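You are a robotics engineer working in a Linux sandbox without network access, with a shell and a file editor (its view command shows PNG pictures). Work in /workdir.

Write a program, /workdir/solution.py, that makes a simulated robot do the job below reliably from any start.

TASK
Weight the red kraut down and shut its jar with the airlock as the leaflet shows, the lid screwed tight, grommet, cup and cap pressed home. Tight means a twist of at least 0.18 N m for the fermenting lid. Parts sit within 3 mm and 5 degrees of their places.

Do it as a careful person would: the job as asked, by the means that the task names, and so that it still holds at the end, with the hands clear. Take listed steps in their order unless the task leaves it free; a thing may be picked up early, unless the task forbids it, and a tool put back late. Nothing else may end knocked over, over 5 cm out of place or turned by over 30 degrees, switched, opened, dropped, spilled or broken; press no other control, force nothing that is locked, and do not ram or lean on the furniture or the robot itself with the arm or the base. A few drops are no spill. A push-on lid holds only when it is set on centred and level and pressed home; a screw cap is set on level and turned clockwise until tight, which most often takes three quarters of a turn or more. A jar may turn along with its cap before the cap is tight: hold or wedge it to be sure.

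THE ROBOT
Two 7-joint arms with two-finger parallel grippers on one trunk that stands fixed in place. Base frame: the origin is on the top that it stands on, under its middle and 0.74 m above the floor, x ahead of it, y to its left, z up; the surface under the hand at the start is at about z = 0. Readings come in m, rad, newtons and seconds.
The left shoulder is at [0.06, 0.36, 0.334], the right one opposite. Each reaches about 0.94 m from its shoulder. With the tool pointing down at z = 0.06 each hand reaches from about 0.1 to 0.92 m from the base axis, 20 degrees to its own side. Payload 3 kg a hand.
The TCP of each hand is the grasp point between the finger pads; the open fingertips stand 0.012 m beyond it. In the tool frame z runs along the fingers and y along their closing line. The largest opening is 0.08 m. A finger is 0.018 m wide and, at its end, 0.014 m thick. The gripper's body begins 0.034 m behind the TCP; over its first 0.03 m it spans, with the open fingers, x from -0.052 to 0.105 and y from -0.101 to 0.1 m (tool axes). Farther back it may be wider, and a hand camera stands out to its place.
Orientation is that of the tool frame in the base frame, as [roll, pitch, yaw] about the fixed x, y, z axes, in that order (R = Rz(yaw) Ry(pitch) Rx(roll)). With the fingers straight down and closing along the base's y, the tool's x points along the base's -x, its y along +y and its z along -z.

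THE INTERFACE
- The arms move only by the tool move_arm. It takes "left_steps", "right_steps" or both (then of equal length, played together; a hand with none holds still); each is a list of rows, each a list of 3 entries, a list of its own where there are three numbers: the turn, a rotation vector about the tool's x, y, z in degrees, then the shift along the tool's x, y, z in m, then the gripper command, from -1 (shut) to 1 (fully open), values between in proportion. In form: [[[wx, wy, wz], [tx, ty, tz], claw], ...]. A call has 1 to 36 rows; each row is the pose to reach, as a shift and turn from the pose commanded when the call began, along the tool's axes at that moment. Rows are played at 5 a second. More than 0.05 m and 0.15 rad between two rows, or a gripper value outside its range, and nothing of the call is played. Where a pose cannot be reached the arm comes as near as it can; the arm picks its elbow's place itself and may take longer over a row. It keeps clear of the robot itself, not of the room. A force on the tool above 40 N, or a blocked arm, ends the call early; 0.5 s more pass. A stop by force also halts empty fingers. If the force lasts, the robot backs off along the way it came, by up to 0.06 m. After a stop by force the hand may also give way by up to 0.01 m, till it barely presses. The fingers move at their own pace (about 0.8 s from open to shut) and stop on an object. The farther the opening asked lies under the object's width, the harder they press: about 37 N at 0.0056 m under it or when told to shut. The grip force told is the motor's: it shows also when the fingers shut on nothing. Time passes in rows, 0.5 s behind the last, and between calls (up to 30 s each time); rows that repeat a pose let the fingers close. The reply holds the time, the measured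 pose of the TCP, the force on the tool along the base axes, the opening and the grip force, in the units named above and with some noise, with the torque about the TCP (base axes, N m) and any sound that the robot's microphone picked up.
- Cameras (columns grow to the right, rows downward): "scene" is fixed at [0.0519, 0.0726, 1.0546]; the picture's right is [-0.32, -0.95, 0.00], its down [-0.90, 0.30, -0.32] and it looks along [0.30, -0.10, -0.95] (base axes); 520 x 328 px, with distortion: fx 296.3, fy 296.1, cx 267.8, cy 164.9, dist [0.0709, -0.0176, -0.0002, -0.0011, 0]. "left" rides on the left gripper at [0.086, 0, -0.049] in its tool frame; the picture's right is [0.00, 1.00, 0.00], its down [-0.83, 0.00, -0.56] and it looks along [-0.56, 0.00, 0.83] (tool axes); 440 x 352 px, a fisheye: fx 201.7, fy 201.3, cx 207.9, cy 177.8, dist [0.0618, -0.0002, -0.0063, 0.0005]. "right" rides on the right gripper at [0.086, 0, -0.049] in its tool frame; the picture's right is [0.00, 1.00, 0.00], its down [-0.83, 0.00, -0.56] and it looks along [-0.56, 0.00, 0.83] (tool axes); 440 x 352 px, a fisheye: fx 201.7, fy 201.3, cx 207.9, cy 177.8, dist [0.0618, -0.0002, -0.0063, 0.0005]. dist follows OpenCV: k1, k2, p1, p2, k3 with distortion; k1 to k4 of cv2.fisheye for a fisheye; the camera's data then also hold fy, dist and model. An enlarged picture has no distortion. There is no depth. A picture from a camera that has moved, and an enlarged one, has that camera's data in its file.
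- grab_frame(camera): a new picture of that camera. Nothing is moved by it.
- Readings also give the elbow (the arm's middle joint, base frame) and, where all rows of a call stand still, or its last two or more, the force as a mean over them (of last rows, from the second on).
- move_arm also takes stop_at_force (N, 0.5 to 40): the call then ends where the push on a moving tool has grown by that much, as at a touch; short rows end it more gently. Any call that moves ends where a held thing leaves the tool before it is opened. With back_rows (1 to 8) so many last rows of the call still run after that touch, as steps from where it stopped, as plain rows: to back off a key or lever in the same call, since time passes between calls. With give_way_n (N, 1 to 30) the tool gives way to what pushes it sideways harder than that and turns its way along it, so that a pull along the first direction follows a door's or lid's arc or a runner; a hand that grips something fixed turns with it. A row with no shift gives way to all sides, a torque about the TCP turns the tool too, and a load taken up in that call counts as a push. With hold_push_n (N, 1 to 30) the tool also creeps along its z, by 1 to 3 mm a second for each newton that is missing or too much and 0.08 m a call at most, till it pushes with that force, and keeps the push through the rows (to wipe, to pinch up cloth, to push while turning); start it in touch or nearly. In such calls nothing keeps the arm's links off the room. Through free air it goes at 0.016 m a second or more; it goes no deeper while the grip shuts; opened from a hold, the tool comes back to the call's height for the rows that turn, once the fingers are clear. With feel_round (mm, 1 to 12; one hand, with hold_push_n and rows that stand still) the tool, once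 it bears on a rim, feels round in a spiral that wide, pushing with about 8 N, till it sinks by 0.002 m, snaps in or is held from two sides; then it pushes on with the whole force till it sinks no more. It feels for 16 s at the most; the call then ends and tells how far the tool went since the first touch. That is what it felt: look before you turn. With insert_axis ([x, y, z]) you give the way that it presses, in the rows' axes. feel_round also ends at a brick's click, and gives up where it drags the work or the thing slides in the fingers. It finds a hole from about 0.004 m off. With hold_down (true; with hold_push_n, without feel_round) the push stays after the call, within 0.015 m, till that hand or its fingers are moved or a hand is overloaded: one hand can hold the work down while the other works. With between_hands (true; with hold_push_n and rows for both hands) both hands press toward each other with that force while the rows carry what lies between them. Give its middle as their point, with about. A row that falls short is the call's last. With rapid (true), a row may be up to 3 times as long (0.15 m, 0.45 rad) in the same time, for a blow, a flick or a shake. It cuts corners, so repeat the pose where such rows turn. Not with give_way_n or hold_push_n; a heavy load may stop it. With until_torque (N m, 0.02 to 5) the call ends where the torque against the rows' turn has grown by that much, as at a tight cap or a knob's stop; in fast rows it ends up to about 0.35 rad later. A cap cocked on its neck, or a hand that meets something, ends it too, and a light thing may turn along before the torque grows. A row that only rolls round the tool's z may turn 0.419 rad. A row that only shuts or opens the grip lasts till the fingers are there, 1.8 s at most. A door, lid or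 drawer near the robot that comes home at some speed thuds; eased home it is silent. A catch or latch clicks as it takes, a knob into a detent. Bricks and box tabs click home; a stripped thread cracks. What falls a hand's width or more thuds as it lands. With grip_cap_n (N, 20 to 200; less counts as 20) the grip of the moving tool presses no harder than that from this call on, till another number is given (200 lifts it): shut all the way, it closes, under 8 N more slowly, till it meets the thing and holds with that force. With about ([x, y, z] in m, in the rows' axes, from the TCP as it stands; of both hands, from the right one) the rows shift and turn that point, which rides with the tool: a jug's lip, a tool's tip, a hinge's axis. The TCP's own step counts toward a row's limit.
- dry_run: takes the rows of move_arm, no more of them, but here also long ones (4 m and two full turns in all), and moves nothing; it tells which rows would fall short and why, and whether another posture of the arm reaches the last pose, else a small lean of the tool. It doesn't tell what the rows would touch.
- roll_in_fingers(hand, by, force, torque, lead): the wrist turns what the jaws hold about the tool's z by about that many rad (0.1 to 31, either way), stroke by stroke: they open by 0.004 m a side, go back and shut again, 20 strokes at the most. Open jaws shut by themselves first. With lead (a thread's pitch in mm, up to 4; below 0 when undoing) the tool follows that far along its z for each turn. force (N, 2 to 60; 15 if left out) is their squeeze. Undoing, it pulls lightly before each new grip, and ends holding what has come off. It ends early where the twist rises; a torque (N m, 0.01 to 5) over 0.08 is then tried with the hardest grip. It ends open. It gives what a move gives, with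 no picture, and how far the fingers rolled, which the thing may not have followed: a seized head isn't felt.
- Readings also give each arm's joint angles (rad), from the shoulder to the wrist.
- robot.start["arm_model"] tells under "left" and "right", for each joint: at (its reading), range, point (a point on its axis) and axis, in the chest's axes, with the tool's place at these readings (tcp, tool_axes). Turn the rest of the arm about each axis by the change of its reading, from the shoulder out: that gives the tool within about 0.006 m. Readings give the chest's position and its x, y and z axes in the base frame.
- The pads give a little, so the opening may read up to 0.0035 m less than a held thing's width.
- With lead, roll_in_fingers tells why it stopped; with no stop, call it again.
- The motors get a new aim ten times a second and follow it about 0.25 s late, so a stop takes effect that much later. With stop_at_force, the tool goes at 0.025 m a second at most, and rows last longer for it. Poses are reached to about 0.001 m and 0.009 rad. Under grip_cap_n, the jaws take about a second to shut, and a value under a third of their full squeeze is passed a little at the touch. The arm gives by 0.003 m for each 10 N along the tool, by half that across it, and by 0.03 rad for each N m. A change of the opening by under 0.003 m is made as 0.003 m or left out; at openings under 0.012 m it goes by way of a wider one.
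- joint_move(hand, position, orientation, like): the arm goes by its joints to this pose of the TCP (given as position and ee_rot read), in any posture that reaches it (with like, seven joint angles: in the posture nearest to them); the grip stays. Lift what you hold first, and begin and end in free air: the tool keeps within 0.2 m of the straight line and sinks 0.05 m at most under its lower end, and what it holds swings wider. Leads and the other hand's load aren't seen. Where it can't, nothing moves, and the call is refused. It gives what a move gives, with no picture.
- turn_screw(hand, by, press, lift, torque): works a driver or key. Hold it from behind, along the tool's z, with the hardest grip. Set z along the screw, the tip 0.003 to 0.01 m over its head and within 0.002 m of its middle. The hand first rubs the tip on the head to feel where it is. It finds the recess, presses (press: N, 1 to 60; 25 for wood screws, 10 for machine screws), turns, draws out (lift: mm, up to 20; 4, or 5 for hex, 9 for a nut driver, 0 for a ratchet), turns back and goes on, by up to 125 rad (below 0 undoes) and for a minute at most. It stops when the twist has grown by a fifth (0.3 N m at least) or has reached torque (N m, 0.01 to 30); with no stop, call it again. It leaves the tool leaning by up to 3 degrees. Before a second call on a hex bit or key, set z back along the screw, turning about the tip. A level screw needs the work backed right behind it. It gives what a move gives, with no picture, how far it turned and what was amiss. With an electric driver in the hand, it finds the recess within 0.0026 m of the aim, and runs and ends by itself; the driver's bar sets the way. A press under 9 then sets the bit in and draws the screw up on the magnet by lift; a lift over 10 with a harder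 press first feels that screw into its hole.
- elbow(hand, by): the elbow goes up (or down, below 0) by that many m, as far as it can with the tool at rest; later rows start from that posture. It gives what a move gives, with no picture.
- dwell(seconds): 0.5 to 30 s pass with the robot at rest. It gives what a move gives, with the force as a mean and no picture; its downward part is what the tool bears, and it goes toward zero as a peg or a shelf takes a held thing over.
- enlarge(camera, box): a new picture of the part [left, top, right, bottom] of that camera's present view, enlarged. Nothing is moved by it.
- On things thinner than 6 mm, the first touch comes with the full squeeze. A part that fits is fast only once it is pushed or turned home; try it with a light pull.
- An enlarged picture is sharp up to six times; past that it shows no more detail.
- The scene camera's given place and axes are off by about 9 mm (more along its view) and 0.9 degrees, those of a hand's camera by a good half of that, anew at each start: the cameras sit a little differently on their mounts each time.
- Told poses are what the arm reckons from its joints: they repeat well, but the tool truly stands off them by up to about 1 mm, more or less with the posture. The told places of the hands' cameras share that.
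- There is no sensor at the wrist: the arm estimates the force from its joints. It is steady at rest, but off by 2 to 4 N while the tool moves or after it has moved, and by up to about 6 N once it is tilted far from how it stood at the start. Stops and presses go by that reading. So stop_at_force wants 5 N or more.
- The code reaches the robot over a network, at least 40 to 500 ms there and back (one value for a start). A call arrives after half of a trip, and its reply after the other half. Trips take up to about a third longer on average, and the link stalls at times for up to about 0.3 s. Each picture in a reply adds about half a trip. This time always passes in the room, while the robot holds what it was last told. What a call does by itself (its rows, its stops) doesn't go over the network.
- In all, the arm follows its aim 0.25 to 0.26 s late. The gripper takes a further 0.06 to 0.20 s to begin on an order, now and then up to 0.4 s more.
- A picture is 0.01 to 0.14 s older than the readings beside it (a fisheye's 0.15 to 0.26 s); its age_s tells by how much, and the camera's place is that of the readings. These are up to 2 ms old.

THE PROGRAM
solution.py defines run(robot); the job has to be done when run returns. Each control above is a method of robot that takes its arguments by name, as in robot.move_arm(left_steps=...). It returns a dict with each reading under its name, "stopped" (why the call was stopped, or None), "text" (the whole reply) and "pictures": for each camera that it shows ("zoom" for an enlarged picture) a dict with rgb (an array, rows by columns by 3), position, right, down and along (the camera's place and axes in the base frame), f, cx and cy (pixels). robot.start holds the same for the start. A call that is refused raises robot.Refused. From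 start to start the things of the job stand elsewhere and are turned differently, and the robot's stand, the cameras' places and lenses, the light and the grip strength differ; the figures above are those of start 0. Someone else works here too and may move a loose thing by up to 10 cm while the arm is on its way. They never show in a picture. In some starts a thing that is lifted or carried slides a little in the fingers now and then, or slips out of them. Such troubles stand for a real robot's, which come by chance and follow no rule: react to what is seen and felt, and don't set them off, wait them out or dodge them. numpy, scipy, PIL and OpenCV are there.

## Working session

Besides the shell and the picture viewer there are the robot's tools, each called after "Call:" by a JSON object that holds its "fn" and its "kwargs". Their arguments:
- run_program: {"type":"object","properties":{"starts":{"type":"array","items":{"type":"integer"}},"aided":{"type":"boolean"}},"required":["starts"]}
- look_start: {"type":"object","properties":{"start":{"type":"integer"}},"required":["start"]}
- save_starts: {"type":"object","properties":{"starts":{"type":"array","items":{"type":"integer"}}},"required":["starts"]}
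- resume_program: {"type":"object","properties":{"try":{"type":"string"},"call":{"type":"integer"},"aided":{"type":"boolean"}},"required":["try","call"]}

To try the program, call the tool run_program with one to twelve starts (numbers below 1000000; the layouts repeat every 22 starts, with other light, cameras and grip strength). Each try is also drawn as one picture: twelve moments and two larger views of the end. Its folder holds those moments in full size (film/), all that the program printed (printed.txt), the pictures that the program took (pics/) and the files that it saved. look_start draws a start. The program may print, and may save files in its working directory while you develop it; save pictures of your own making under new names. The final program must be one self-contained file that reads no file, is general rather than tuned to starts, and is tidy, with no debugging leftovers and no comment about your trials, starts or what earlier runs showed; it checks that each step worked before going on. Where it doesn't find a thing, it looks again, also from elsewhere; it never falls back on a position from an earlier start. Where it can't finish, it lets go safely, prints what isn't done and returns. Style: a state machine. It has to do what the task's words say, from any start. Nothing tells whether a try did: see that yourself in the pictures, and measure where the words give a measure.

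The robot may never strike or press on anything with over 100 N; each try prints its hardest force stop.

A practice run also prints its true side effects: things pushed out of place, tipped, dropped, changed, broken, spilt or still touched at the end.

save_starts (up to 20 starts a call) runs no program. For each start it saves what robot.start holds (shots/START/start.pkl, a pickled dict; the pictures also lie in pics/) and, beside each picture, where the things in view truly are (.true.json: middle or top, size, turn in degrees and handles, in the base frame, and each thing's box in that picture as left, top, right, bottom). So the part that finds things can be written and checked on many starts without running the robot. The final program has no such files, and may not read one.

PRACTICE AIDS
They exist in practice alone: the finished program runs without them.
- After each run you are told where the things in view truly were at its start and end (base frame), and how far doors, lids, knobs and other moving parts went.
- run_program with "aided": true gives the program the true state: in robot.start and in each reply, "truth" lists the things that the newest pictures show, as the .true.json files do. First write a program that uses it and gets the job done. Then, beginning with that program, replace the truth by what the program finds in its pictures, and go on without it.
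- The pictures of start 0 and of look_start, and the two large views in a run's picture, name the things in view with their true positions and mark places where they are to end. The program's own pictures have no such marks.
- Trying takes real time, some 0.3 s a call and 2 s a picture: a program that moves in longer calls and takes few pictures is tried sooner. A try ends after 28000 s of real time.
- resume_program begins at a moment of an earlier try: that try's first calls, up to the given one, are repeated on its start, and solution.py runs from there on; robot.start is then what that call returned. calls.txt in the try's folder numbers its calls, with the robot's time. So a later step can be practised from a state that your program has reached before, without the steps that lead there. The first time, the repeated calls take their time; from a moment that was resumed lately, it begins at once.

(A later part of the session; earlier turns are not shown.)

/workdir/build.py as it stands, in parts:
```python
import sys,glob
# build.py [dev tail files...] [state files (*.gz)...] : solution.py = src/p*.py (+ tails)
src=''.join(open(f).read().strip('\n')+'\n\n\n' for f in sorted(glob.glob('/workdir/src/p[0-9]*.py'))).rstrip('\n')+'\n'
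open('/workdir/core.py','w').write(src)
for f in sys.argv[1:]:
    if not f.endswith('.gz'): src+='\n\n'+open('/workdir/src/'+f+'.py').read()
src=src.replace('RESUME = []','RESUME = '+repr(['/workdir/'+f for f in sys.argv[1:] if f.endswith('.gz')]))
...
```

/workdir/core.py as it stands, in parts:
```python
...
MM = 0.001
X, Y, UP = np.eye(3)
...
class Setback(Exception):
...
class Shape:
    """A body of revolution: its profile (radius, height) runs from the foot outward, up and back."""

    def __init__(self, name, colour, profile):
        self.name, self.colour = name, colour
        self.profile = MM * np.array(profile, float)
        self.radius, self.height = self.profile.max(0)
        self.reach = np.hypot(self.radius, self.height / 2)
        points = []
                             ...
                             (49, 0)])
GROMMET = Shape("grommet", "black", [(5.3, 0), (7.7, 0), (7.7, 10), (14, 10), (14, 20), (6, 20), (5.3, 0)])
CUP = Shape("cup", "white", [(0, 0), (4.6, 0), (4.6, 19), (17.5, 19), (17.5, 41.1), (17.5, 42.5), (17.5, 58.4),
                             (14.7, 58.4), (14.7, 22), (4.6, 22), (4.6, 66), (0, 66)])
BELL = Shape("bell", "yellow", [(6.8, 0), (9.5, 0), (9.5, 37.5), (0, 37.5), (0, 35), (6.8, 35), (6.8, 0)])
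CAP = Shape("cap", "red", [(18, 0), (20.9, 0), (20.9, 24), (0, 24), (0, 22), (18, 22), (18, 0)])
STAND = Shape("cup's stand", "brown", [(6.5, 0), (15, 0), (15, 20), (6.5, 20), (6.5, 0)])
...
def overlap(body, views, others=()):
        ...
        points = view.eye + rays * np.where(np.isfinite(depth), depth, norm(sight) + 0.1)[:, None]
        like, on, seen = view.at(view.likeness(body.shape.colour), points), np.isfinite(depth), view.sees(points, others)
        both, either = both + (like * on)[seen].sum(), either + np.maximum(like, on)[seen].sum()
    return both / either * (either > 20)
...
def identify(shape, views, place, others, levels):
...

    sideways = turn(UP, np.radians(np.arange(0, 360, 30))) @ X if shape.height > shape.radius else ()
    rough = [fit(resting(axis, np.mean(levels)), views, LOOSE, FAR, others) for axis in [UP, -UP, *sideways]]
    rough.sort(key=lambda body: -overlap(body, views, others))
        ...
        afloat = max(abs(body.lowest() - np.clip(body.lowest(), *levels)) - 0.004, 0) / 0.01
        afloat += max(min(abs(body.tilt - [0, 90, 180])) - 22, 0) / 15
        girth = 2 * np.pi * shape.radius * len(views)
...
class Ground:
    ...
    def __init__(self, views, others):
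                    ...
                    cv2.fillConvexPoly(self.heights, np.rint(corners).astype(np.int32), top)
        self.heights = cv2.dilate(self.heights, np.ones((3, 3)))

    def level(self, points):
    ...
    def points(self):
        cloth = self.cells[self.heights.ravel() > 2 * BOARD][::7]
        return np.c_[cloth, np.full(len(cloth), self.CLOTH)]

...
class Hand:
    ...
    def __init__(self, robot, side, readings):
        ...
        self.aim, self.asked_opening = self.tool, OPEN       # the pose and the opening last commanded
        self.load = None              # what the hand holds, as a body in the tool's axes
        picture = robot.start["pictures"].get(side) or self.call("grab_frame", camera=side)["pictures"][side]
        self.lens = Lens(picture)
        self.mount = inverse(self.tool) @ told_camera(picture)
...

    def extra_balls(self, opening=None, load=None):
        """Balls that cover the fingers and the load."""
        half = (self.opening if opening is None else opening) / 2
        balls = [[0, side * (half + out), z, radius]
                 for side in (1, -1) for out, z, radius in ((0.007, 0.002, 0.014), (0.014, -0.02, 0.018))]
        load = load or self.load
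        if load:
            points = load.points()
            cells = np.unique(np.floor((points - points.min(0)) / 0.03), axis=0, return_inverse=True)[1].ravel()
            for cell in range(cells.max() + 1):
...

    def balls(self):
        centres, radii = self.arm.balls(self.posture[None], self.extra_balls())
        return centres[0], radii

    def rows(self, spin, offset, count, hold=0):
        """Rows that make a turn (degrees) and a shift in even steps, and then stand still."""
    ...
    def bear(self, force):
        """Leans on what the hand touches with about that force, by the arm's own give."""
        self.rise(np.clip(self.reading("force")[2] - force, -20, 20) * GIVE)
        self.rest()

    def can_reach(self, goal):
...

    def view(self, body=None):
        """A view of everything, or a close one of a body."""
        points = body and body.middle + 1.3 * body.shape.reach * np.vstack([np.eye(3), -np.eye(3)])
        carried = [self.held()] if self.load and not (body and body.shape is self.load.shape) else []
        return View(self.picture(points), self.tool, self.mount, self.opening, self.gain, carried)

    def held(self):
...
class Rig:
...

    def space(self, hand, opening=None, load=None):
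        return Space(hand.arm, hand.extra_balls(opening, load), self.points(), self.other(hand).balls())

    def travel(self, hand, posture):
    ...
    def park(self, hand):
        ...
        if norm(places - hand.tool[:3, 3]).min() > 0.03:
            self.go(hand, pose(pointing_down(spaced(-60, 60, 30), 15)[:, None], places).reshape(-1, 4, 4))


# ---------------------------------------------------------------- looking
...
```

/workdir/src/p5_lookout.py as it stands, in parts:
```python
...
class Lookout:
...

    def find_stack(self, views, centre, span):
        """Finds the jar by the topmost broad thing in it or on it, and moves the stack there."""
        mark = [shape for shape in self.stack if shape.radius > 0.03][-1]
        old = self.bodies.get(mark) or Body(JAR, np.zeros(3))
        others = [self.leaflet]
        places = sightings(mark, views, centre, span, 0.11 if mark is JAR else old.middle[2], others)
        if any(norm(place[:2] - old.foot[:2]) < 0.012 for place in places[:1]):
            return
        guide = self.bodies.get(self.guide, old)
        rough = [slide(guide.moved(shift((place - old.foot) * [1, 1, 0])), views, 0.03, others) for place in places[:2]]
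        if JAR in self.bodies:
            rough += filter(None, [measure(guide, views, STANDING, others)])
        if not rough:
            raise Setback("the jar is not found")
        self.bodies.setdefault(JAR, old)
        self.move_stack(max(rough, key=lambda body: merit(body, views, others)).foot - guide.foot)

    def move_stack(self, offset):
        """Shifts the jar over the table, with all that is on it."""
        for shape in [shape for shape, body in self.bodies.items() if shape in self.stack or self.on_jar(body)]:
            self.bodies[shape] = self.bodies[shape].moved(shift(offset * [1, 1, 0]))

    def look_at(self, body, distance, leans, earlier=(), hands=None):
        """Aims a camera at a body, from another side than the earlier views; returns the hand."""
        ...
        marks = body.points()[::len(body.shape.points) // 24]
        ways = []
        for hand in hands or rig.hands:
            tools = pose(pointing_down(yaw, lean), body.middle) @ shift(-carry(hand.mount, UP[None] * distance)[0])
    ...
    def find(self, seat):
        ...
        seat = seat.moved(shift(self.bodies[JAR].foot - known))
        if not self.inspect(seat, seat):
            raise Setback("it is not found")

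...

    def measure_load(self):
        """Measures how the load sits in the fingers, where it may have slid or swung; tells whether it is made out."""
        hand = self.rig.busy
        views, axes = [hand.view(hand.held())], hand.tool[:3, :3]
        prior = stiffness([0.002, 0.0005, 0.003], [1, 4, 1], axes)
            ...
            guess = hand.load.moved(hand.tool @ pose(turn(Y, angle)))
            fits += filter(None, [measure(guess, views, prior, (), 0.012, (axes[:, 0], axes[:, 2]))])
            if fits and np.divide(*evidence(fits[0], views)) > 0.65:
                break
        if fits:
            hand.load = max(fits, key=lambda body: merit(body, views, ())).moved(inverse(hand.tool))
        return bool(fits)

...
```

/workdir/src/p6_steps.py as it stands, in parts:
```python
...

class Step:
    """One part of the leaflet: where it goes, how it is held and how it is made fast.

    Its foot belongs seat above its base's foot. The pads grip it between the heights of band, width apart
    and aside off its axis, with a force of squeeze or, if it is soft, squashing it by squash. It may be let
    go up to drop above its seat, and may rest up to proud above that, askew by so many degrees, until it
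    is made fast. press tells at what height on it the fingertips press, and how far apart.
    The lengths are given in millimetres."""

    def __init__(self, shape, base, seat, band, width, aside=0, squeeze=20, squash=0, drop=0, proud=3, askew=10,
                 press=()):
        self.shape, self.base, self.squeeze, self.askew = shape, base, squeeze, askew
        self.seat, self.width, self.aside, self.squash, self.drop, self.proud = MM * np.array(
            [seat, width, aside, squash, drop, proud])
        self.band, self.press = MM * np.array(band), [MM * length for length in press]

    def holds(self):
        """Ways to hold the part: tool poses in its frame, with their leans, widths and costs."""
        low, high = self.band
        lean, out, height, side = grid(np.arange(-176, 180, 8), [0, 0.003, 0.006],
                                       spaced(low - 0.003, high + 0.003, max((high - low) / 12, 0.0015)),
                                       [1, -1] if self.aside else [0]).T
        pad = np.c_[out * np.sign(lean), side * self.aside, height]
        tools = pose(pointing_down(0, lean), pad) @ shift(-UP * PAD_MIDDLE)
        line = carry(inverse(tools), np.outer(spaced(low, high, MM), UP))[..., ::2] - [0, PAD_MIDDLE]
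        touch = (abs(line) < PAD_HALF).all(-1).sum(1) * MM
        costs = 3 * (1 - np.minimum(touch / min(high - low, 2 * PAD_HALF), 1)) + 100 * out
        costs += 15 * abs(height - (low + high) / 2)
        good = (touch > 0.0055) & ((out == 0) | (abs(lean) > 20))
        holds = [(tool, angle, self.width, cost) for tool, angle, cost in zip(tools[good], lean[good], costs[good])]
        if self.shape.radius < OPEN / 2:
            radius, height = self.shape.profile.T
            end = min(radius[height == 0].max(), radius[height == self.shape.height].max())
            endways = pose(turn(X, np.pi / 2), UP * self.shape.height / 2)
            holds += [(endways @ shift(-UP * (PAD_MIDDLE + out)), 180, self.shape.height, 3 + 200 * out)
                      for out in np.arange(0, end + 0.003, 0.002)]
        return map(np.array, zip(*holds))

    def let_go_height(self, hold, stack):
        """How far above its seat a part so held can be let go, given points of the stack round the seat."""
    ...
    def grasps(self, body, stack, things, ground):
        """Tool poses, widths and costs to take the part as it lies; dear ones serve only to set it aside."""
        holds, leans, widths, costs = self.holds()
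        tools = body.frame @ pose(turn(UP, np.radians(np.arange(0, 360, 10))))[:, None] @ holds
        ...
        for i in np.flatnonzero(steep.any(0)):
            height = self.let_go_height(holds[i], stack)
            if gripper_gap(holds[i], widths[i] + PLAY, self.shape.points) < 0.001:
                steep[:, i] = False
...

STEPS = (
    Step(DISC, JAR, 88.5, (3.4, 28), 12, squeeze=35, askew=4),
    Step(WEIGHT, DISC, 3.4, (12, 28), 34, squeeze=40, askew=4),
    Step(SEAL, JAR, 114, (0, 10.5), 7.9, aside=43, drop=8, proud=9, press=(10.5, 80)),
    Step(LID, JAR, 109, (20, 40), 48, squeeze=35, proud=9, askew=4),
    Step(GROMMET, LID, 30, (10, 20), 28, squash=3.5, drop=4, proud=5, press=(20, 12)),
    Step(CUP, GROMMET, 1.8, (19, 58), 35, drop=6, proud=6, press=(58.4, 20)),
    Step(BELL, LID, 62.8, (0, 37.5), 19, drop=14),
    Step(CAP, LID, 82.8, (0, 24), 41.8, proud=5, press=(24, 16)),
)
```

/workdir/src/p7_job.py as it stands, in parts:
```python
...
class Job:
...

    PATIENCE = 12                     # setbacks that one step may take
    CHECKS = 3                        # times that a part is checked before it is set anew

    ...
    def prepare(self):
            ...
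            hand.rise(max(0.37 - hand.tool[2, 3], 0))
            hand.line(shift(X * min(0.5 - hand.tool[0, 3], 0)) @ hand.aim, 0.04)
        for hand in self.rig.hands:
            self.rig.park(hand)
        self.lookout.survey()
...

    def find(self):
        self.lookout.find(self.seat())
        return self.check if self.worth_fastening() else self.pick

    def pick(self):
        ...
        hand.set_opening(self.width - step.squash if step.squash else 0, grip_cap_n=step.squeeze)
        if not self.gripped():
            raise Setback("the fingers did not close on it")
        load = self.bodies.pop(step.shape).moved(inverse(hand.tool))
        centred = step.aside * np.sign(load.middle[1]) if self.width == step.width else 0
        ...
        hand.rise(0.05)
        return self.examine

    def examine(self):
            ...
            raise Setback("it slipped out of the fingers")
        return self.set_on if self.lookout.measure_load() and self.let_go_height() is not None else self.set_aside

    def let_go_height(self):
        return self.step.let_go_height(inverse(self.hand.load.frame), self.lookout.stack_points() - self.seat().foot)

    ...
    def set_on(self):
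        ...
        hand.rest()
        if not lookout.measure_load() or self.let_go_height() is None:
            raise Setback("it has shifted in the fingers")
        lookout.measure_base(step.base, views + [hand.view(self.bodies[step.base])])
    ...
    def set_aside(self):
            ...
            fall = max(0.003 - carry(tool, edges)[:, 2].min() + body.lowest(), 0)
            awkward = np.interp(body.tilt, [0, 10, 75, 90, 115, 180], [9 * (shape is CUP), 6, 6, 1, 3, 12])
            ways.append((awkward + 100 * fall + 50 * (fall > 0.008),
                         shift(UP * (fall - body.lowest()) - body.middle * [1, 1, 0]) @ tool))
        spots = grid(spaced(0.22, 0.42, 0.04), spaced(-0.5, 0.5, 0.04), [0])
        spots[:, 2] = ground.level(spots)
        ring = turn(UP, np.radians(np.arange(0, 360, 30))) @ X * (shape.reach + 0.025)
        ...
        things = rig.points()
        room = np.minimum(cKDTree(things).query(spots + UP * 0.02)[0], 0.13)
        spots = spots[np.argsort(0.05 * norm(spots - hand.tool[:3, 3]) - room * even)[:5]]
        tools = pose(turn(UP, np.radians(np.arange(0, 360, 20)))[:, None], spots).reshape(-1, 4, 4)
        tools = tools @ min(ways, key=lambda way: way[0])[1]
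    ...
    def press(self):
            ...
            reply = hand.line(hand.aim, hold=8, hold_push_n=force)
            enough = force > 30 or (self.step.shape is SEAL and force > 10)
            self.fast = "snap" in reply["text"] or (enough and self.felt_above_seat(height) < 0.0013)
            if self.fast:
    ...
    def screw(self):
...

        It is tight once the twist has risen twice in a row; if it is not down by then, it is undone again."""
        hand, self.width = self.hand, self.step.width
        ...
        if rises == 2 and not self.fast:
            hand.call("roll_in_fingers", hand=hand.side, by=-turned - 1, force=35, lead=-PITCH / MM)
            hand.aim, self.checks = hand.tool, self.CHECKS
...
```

```bash
cd /workdir && cat > ed.py <<'EOF'
def rep(p,a,b,n=1):
    p='/workdir/src/'+p+'.py'; s=open(p).read()
    assert s.count(a)>=1, (p,a)
    assert s.count(a)==n, (p,a,s.count(a))
    open(p,'w').write(s.replace(a,b))
EOF
python3 - <<'EOF'
from ed import rep
# shapes: how they lie
rep('p1_things','''    """A body of revolution: its profile (radius, height) runs from the foot outward, up and back."""

    def __init__(self, name, colour, profile):
        self.name, self.colour = name, colour
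''','''    """A body of revolution: its profile (radius, height) runs from the foot outward, up and back.

    lies tells the tilts (degrees) at which it can rest on its side."""

    def __init__(self, name, colour, profile, lies=()):
        self.name, self.colour, self.lies = name, colour, lies
''')
rep('p1_things','''(14, 20), (6, 20), (5.3, 0)])''','''(14, 20), (6, 20), (5.3, 0)],
                lies=(90, 58))''')
rep('p1_things','(4.6, 66), (0, 66)])','(4.6, 66), (0, 66)], lies=(90,))')
rep('p1_things','(6.8, 35), (6.8, 0)])','(6.8, 35), (6.8, 0)], lies=(90,))')
rep('p1_things','(18, 22), (18, 0)])','(18, 22), (18, 0)], lies=(90,))')
rep('p2b_find','''    sideways = turn(UP, np.radians(np.arange(0, 360, 30))) @ X if shape.height > shape.radius else ()
''','''    sideways = [turn(UP, np.radians(yaw)) @ turn(Y, np.radians(tilt)) @ UP
                for tilt in shape.lies for yaw in range(0, 360, 30)]
''')
rep('p2b_find','min(abs(body.tilt - [0, 90, 180]))','min(abs(body.tilt - [0, 90, 180, *shape.lies]))')
rep('p2b_find','''        like, on, seen = view.at(view.likeness(body.shape.colour), points), np.isfinite(depth), view.sees(points, others)
''','''        like, on = view.at(view.likeness(body.shape.colour), points), np.isfinite(depth)
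        seen = view.sees(points, others)
''')
# cloth slopes up from its edge
rep('p2b_find','''        self.heights = cv2.dilate(self.heights, np.ones((3, 3)))
''','''        inward = cv2.distanceTransform(np.uint8(self.heights > 2 * BOARD), cv2.DIST_L2, 3) * self.CELL
        self.heights = cv2.dilate(np.minimum(self.heights, 2 * BOARD + 1.2 * inward), np.ones((3, 3)))
''')
rep('p2b_find','''        cloth = self.cells[self.heights.ravel() > 2 * BOARD][::7]
        return np.c_[cloth, np.full(len(cloth), self.CLOTH)]''','''        points = np.c_[self.cells, self.heights.ravel()]
        return points[points[:, 2] > 2 * BOARD][::7]''')
# views of a squeezed load
rep('p4_hand','''    def view(self, body=None):
        """A view of everything, or a close one of a body."""
''','''    def view(self, body=None, squeezed=1.0):
        """A view of everything, or a close one of a body.

        For a load that is squeezed to a share of its width, space is stretched to make it round again."""
''')
rep('p4_hand','''        return View(self.picture(points), self.tool, self.mount, self.opening, self.gain, carried)
''','''        scales = np.array([1, squeezed, 1])
        mount = pose(scales[:, None] * self.mount[:3, :3], self.mount[:3, 3] / scales)
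        return View(self.picture(points), self.tool, mount, self.opening / squeezed, self.gain, carried)
''')
rep('devlog','''def view(self, body=None):
    v = _view(self, body);''','''def view(self, *a):
    v = _view(self, *a);''')
rep('p5_lookout','''    def measure_load(self):''','''    def measure_load(self, squeezed):''')
rep('p5_lookout','''[hand.view(hand.held())], hand''','''[hand.view(hand.held(), squeezed)], hand''')
rep('p5_lookout','''            fits += filter(None, [measure(guess, views, prior, (), 0.012, (axes[:, 0], axes[:, 2]))])
            if fits and np.divide(*evidence(fits[0], views)) > 0.65:
                break
        if fits:
            hand.load = max(fits, key=lambda body: merit(body, views, ())).moved(inverse(hand.tool))
''','''            body = measure(guess, views, prior, (), 0.012, (axes[:, 0], axes[:, 2]))
            if body:
                swung = degrees_between(body.axis, hand.held().axis)
                fits.append((np.divide(*evidence(body, views)) - 0.003 * swung, body))
                if fits[0][0] > 0.65:
                    break
        if fits:
            hand.load = max(fits, key=lambda entry: entry[0])[1].moved(inverse(hand.tool))
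''')
# the idle hand plans against the busy one as it will be parked
rep('p4_hand','''    def balls(self):
        centres, radii = self.arm.balls(self.posture[None], self.extra_balls())
        return centres[0], radii

''','')
rep('p4_hand','''        self.load = None              # what the hand holds, as a body in the tool's axes
''','''        self.load = None              # what the hand holds, as a body in the tool's axes
        self.parking = self.posture   # the posture in which it waits while the other hand works
''')
rep('p4_hand','''        return Space(hand.arm, hand.extra_balls(opening, load), self.points(), self.other(hand).balls())
''','''        """Where a hand may go while the other one is parked."""
        other = self.other(hand)
        centres, radii = other.arm.balls(other.parking[None], other.extra_balls())
        return Space(hand.arm, hand.extra_balls(), self.points(), (centres[0], radii))
''')
rep('p4_hand','def space(self, hand, opening=None, load=None):','def space(self, hand):')
rep('p4_hand','''    def extra_balls(self, opening=None, load=None):
        """Balls that cover the fingers and the load."""
        half = (self.opening if opening is None else opening) / 2
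        balls = [[0, side * (half + out), z, radius]
                 for side in (1, -1) for out, z, radius in ((0.007, 0.002, 0.014), (0.014, -0.02, 0.018))]
        load = load or self.load
        if load:
            points = load.points()
''','''    def extra_balls(self):
        """Balls that cover the fingers and the load."""
        balls = [[0, side * (self.opening / 2 + out), z, radius]
                 for side in (1, -1) for out, z, radius in ((0.007, 0.002, 0.014), (0.014, -0.02, 0.018))]
        if self.load:
            points = self.load.points()
''')
rep('p4_hand','''places).reshape(-1, 4, 4))
''','''places).reshape(-1, 4, 4))
        hand.parking = hand.posture
''')
rep('p7_job','''0)) @ hand.aim, 0.04)
''','''0)) @ hand.aim, 0.04)
            hand.parking = hand.posture
''')
rep('p4_hand','''        self.rise(np.clip(self.reading("force")[2] - force, -20, 20) * GIVE)
        self.rest()
''','''        for share in (0.8, 0.6):
            self.rest()
            excess = np.clip(self.reading("force")[2] - force, -20, 20)
            if abs(excess) > 3:
                self.rise(share * excess * GIVE)
''')
# the stack is found by a loose broad part on it, too
s=open('src/p5_lookout.py').read()
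a=s.index('    def find_stack('); b=s.index('    def move_stack(')
s=s[:a]+'''    def find_stack(self, views, centre, span):
        """Finds the jar by the topmost broad things in it or on it, and moves the stack there."""
        jar, known = self.bodies.get(JAR, Body(JAR, np.zeros(3))), JAR in self.bodies
        broad = [self.bodies[shape] for shape in PARTS if shape in self.bodies and shape.radius > 0.03]
        marks = [jar, *(body for body in broad if body.shape in self.stack)][-1:]
        marks += [body for body in broad if body.shape not in self.stack and self.on_jar(body)]
        others, offsets = [self.leaflet], []
        for mark in marks:
            places = sightings(mark.shape, views, centre, span, 0.11 if mark is jar else mark.middle[2], others)
            if any(norm(place[:2] - mark.foot[:2]) < 0.012 for place in places[:1]):
                return
            guide = mark if mark.shape is LID else jar
            fits = [slide(guide.moved(shift((place - mark.foot) * [1, 1, 0])), views, 0.03, others)
                    for place in places[:2]]
            fits += filter(None, [known and measure(guide, views, STANDING, others)])
            offsets += [(merit(body, views, others), body.foot - guide.foot) for body in fits]
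        score, offset = max(offsets, key=lambda entry: entry[0], default=(-np.inf, None))
        if score < (0 if known else -9):
            raise Setback("the jar is not found")
        self.bodies[JAR] = jar
        self.move_stack(offset)

'''+s[b:]
open('src/p5_lookout.py','w').write(s)
rep('p5_lookout','''        if not self.inspect(seat, seat):
''','''        self.suppose(seat)
        if not self.inspect(seat, seat):
            del self.bodies[shape]
''')
# steps with more than one grip
s=open('src/p6_steps.py').read()
a=s.index('class Step:'); b=s.index('    def let_go_height(')
s=s[:a]+'''class Step:
    """One part of the leaflet: where it goes, how it is held and how it is made fast.

    Its foot belongs seat above its base's foot. Each of its grips is two heights that the pads come between,
    and its width there. The fingers close aside off its axis, with a force of squeeze or, if it is soft,
    squashing it by squash. It may be let go up to drop above its seat, and may rest up to proud above that,
    askew by so many degrees, until it is made fast. press tells at what height on it the fingertips press,
    and how far apart. The lengths are given in millimetres."""

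    def __init__(self, shape, base, seat, grips, aside=0, squeeze=20, squash=0, drop=0, proud=3, askew=10, press=()):
        self.shape, self.base, self.squeeze, self.askew = shape, base, squeeze, askew
        self.seat, self.aside, self.squash, self.drop, self.proud = MM * np.array([seat, aside, squash, drop, proud])
        self.grips, self.press = MM * np.array(grips), [MM * length for length in press]
        self.width = self.grips[0, 2]

    def holds(self):
        """Ways to hold the part: tool poses in its frame, with their leans, widths and costs."""
        for low, high, width in self.grips:
            lean, out, height, side = grid(np.arange(-176, 180, 8), [0, 0.003, 0.006],
                                           spaced(low - 0.003, high + 0.003, max((high - low) / 12, 0.0015)),
                                           [1, -1] if self.aside else [0]).T
            pad = np.c_[out * np.sign(lean), side * self.aside, height]
            tools = pose(pointing_down(0, lean), pad) @ shift(-UP * PAD_MIDDLE)
            line = carry(inverse(tools), np.outer(spaced(low, high, MM), UP))[..., ::2] - [0, PAD_MIDDLE]
            touch = (abs(line) < PAD_HALF).all(-1).sum(1) * MM
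            costs = 3 * (1 - np.minimum(touch / min(high - low, 2 * PAD_HALF), 1)) + 100 * out
            costs += 15 * abs(height - (low + high) / 2)
            for i in np.flatnonzero((touch > 0.0055) & ((out == 0) | (abs(lean) > 20))):
                yield tools[i], lean[i], width, costs[i]
        if self.shape.radius < OPEN / 2:
            radius, height = self.shape.profile.T
            end = min(radius[height == 0].max(), radius[height == self.shape.height].max())
            endways = pose(turn(X, np.pi / 2), UP * self.shape.height / 2)
            for out in np.arange(0, end + 0.003, 0.002):
                yield endways @ shift(-UP * (PAD_MIDDLE + out)), 180, self.shape.height, 3 + 200 * out

'''+s[b:]
a=s.index('STEPS = (')
s=s[:a]+'''STEPS = (
    Step(DISC, JAR, 88.5, [(3.4, 28, 12)], squeeze=35, askew=4),
    Step(WEIGHT, DISC, 3.4, [(12, 28, 34)], squeeze=40, askew=4),
    Step(SEAL, JAR, 114, [(0, 10.5, 7.9)], aside=43, drop=8, proud=9, press=(10.5, 80)),
    Step(LID, JAR, 109, [(20, 40, 48)], squeeze=35, proud=9, askew=4),
    Step(GROMMET, LID, 30, [(10, 20, 28), (0, 10, 15.4)], squash=3.5, drop=4, proud=5, press=(20, 12)),
    Step(CUP, GROMMET, 1.8, [(19, 58, 35)], drop=6, proud=6, press=(58.4, 20)),
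    Step(BELL, LID, 62.8, [(0, 37.5, 19)], drop=14),
    Step(CAP, LID, 82.8, [(0, 24, 41.8)], proud=5, press=(24, 16)),
)
'''
s=s.replace('holds, leans, widths, costs = self.holds()','holds, leans, widths, costs = map(np.array, zip(*self.holds()))')
s=s.replace("            height = self.let_go_height(holds[i], stack)\n","            height = self.let_go_height(holds[i], stack) if widths[i] == self.width else None\n")
open('src/p6_steps.py','w').write(s)
# the job
rep('p7_job','''        if not self.gripped():
            raise Setback("the fingers did not close on it")
''','''        if step.squash and hand.opening < self.width - step.squash - 0.0025:
            hand.set_opening(max(self.width - step.squash, hand.opening + 0.0031))
        if not self.gripped():
            raise Setback("the fingers did not close on it")
''')
rep('p7_job','''        return self.set_on if self.lookout.measure_load() and self.let_go_height() is not None else self.set_aside

    def let_go_height(self):
        return self.step''','''        return self.set_on if self.measure_load() and self.let_go_height() is not None else self.set_aside

    def measure_load(self):
        dent = max(self.width - self.hand.opening - 0.0005, 0) if self.step.squash else 0
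        return self.lookout.measure_load(1 - dent / (2 * self.step.shape.radius))

    def let_go_height(self):
        """How far above its seat the load can be let go; None if the way it is held won't do."""
        if self.width != self.step.width:
            return None
        return self.step''')
rep('p7_job','''        if not lookout.measure_load() or self.let_go_height() is None:
''','''        if not self.measure_load() or self.part.tilt > 10 or self.let_go_height() is None:
''')
rep('p7_job','''        ways = []
        for tool in pose(pointing_down(0, np.arange(-40, 62, 3))):''','''        ways, rests = [], {0: 9 * (shape is CUP), 180: 12, **dict.fromkeys(shape.lies, 1)}
        for tool in pose(pointing_down(0, np.arange(-40, 62, 3))):''')
rep('p7_job','''np.interp(body.tilt, [0, 10, 75, 90, 115, 180], [9 * (shape is CUP), 6, 6, 1, 3, 12])''','''min(cost + abs(body.tilt - tilt) / 4 for tilt, cost in rests.items())''')
rep('p7_job','''        spots = grid(spaced(0.22, 0.42, 0.04), spaced(-0.5, 0.5, 0.04), [0])
''','''        spots = grid(spaced(0.22, 0.42, 0.02), spaced(-0.44, 0.44, 0.02), [0])
        spots = spots[np.min([norm((spots - each.arm.point[0])[:, :2]) for each in rig.hands], 0) > 0.25]
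''')
rep('p7_job','''        room = np.minimum(cKDTree(things).query(spots + UP * 0.02)[0], 0.13)
        spots = spots[np.argsort(0.05 * norm(spots - hand.tool[:3, 3]) - room * even)[:5]]
''','''        room = np.minimum(cKDTree(things).query(spots + UP * 0.02)[0], 0.12)
        chance = 0.01 * (1 + rig.setbacks) * rig.rng.random(len(spots))
        spots = spots[np.argsort(0.1 * norm(spots - hand.tool[:3, 3]) - room * even + chance)[:8]]
''')
rep('p7_job','''            enough = force > 30 or (self.step.shape is SEAL and force > 10)
''','''            enough = force > (25 if self.step.shape is SEAL else 30)
''')
s=open('src/p7_job.py').read()
a=s.index('        It is tight once the twist'); b=s.index('            hand.call("roll_in_fingers"')
s=s[:a]+'''        It is tight once the twist has stopped three strokes in a row; if it is not down by then, it is undone."""
        hand, self.width = self.hand, self.step.width
        self.touch_down(LID_TOP, self.width + 2 * PLAY)
        stalls = turned = 0
        for stroke in range(30):
            if stroke == 0 or hand.posture[6] > hand.arm.high[6] - (0.4 if stalls else 1.9):
                self.take_knob()
            hand.bear(16)
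            before = hand.posture[6]
            stopped = hand.roll(*((12, 1.5) if stalls else (87, 2.5)), PITCH, until_torque=TWIST)["stopped"] or ""
            stalls, turned = stalls + 1 if "torque grew" in stopped else 0, turned + hand.posture[6] - before
            if stalls == 3 or turned > 5 * np.pi:
                break
        self.fast = stalls == 3 and self.felt_above_seat(LID_TOP) < 0.0022
        hand.set_opening(self.width + 2 * PLAY)
        if stalls == 3 and not self.fast:
'''+s[b:]
open('src/p7_job.py','w').write(s)
rep('p7_job','''    def find(self):
        self.lookout.find''','''    def find(self):
        if self.rig.setbacks in self.AFRESH:
            self.lookout.survey()
        self.lookout.find''')
rep('p7_job','''    CHECKS = 3 ''','''    AFRESH = 6, 10                    # after so many, the part is put down and the whole table is looked over
    CHECKS = 3 ''')
rep('p7_job','''            return self.examine
        return self.find if''','''            return self.set_aside if self.rig.setbacks + 1 in self.AFRESH else self.examine
        return self.find if''')
rep('p7_job','PATIENCE = 12 ','PATIENCE = 14 ')
EOF
python3 build.py devlog; grep -n "parking" src/*.py | head; cat >> off.py <<'EOF'
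_state=state
def state(path):
    job,name,truth=_state(path)
    for h in job.rig.hands:
        if not hasattr(h,'parking'):
            if h is job.rig.busy:
                i,q=h.arm.postures(pose(pointing_down(0,15),[0.33,h.outward*0.47,0.38])[None],60); h.parking=q[h.arm.strain(q).argmin()]
            else: h.parking=h.posture
            g=job.lookout.ground
            if g and h is job.rig.busy:
                inward=cv2.distanceTransform(np.uint8(cv2.erode(g.heights,np.ones((3,3)))>2*BOARD),cv2.DIST_L2,3)*g.CELL
                g.heights=cv2.dilate(np.minimum(cv2.erode(g.heights,np.ones((3,3))),2*BOARD+1.2*inward),np.ones((3,3)))
                job.rig.fixtures=np.vstack([job.lookout.leaflet.points(),g.points()])
    return job,name,truth
EOF
cat > /tmp/t1.py <<'EOF'
import sys; sys.path.insert(0,'/workdir')
from off import *
import time
for path in sys.argv[1:]:
    job,name,truth=state(path); t0=time.time()
    rig,lookout,step,body=job.rig,job.lookout,job.step,job.part
    print(name,body.shape.name,body.foot*1e3, body.tilt)
    stack=lookout.stack_points()-job.seat().foot
    tools,widths,costs=step.grasps(body,stack,rig.points(step.shape),lookout.ground); print(len(tools),costs.min(),time.time()-t0)
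    for h in rig.hands:
        for c,i,q in itertools.islice(rig.approaches(h,tools,tools@shift(-UP*0.07),costs),4):
            t=tools[i]; hold=inverse(body.frame)@t
            print(h.side,round(c,1),t[:3,3]*1e3,'z',t[:3,2].round(2).tolist(),'x',t[:3,0].round(2).tolist(),widths[i],round(costs[i],1),'lean',round(np.degrees(np.arctan2(hold[2,0],-hold[2,2]))),q)
EOF
python3 /tmp/t1.py 025_start0/state_370.gz 025_start17/state_321.gz 025_start3/state_80.gz
```

```text
1990 lines
src/p4_hand.py:16:        self.parking = self.posture   # the posture in which it waits while the other hand works
src/p4_hand.py:207:        centres, radii = other.arm.balls(other.parking[None], other.extra_balls())
src/p4_hand.py:292:        hand.parking = hand.posture
src/p7_job.py:75:            hand.parking = hand.posture
pick grommet [ 257.3 -387.1   20.3] 176.65865725956357
142 91.82 1.5424587726593018
left 95.1 [ 258.8 -386.1   25.5] z [-0.52, -0.41, -0.75] x [-0.56, -0.5, 0.66] 0.0154 94.2 lean -136 [0.7 1.  0.5 1.4 0.4 0.7 1.4]
left 95.1 [ 258.8 -386.1   25.5] z [-0.52, -0.41, -0.75] x [-0.56, -0.5, 0.66] 0.0154 94.2 lean -136 [0.7 1.1 0.6 1.4 0.3 0.7 1.5]
left 95.1 [ 259.  -386.4   25.5] z [-0.59, -0.31, -0.75] x [-0.64, -0.4, 0.66] 0.0154 94.2 lean -136 [0.8 1.1 0.5 1.2 0.4 1.  1.4]
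left 95.1 [ 259.  -386.4   25.5] z [-0.59, -0.31, -0.75] x [-0.64, -0.4, 0.66] 0.0154 94.2 lean -136 [0.8 1.1 0.6 1.2 0.3 1.  1.4]
right 95.3 [ 259.2 -386.7   25.5] z [-0.64, -0.2, -0.74] x [-0.69, -0.28, 0.67] 0.0154 94.4 lean -136 [ 0.1  0.1 -0.   2.7 -0.2  1.  -0.1]
right 95.3 [ 259.2 -386.7   25.5] z [-0.64, -0.2, -0.74] x [-0.69, -0.28, 0.67] 0.0154 94.4 lean -136 [-0.1  0.1  0.2  2.7 -0.2  1.  -0.1]
right 95.4 [ 259.  -386.4   25.5] z [-0.59, -0.31, -0.75] x [-0.64, -0.4, 0.66] 0.0154 94.2 lean -136 [ 0.1  0.1 -0.   2.8 -0.3  1.  -0.2]
right 95.4 [ 259.  -386.4   25.5] z [-0.59, -0.31, -0.75] x [-0.64, -0.4, 0.66] 0.0154 94.2 lean -136 [-0.1  0.1  0.2  2.8 -0.3  1.  -0.1]
pick grommet [ 270.5 -381.5   20. ] 177.12187747799018
139 94.22 1.6320371627807617
left 95.1 [ 272.1 -380.4   25.2] z [-0.53, -0.41, -0.74] x [-0.55, -0.5, 0.67] 0.0154 94.2 lean -136 [0.7 1.1 0.6 1.4 0.4 0.7 1.4]
left 95.1 [ 272.1 -380.4   25.2] z [-0.53, -0.41, -0.74] x [-0.55, -0.5, 0.67] 0.0154 94.2 lean -136 [0.8 1.  0.5 1.4 0.5 0.8 1.4]
left 95.1 [ 271.8 -380.1   25.2] z [-0.44, -0.5, -0.75] x [-0.47, -0.59, 0.66] 0.0154 94.2 lean -136 [0.7 1.  0.5 1.5 0.5 0.5 1.5]
left 95.1 [ 271.8 -380.1   25.2] z [-0.44, -0.5, -0.75] x [-0.47, -0.59, 0.66] 0.0154 94.2 lean -136 [0.8 0.9 0.5 1.5 0.6 0.6 1.4]
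right 95.0 [ 272.5 -381.    25.2] z [-0.65, -0.2, -0.73] x [-0.68, -0.28, 0.68] 0.0154 94.4 lean -136 [ 0.1  0.2 -0.   2.7 -0.2  1.  -0.1]
right 95.0 [ 272.5 -381.    25.2] z [-0.65, -0.2, -0.73] x [-0.68, -0.28, 0.68] 0.0154 94.4 lean -136 [-0.1  0.2  0.1  2.7 -0.2  1.  -0.1]
right 95.0 [ 272.3 -380.7   25.2] z [-0.6, -0.31, -0.74] x [-0.63, -0.39, 0.67] 0.0154 94.2 lean -136 [-0.   0.2  0.2  2.7 -0.3  1.  -0.1]
right 95.0 [ 272.3 -380.7   25.2] z [-0.6, -0.31, -0.74] x [-0.63, -0.39, 0.67] 0.0154 94.2 lean -136 [ 0.1  0.2 -0.   2.7 -0.3  1.  -0.2]
pick packing disc [299.  499.8   0.5] 0.05693002305301917
396 0.31529999999999997 1.3345885276794434
left 2.9 [300.  500.4  19.9] z [-0.35, -0.2, -0.91] x [-0.79, -0.46, 0.41] 0.012 1.9 lean 24 [-0.2  0.1 -0.4  2.7  0.   0.8 -0. ]
left 2.9 [300.  500.4  19.9] z [-0.35, -0.2, -0.91] x [-0.79, -0.46, 0.41] 0.012 1.9 lean 24 [-0.2  0.1 -0.4  2.7  0.   0.8 -0. ]
left 3.0 [299.1 500.6  20.1] z [-0.05, -0.27, -0.96] x [-0.17, -0.95, 0.28] 0.012 1.4 lean 16 [ 0.2 -0.1 -0.8  2.9  0.3  0.5  0.5]
left 3.0 [300.  500.4  22. ] z [-0.35, -0.2, -0.91] x [0.79, 0.46, -0.41] 0.012 1.9 lean -24 [-0.4  0.1 -0.1  2.7  0.   0.8 -3.2]
```

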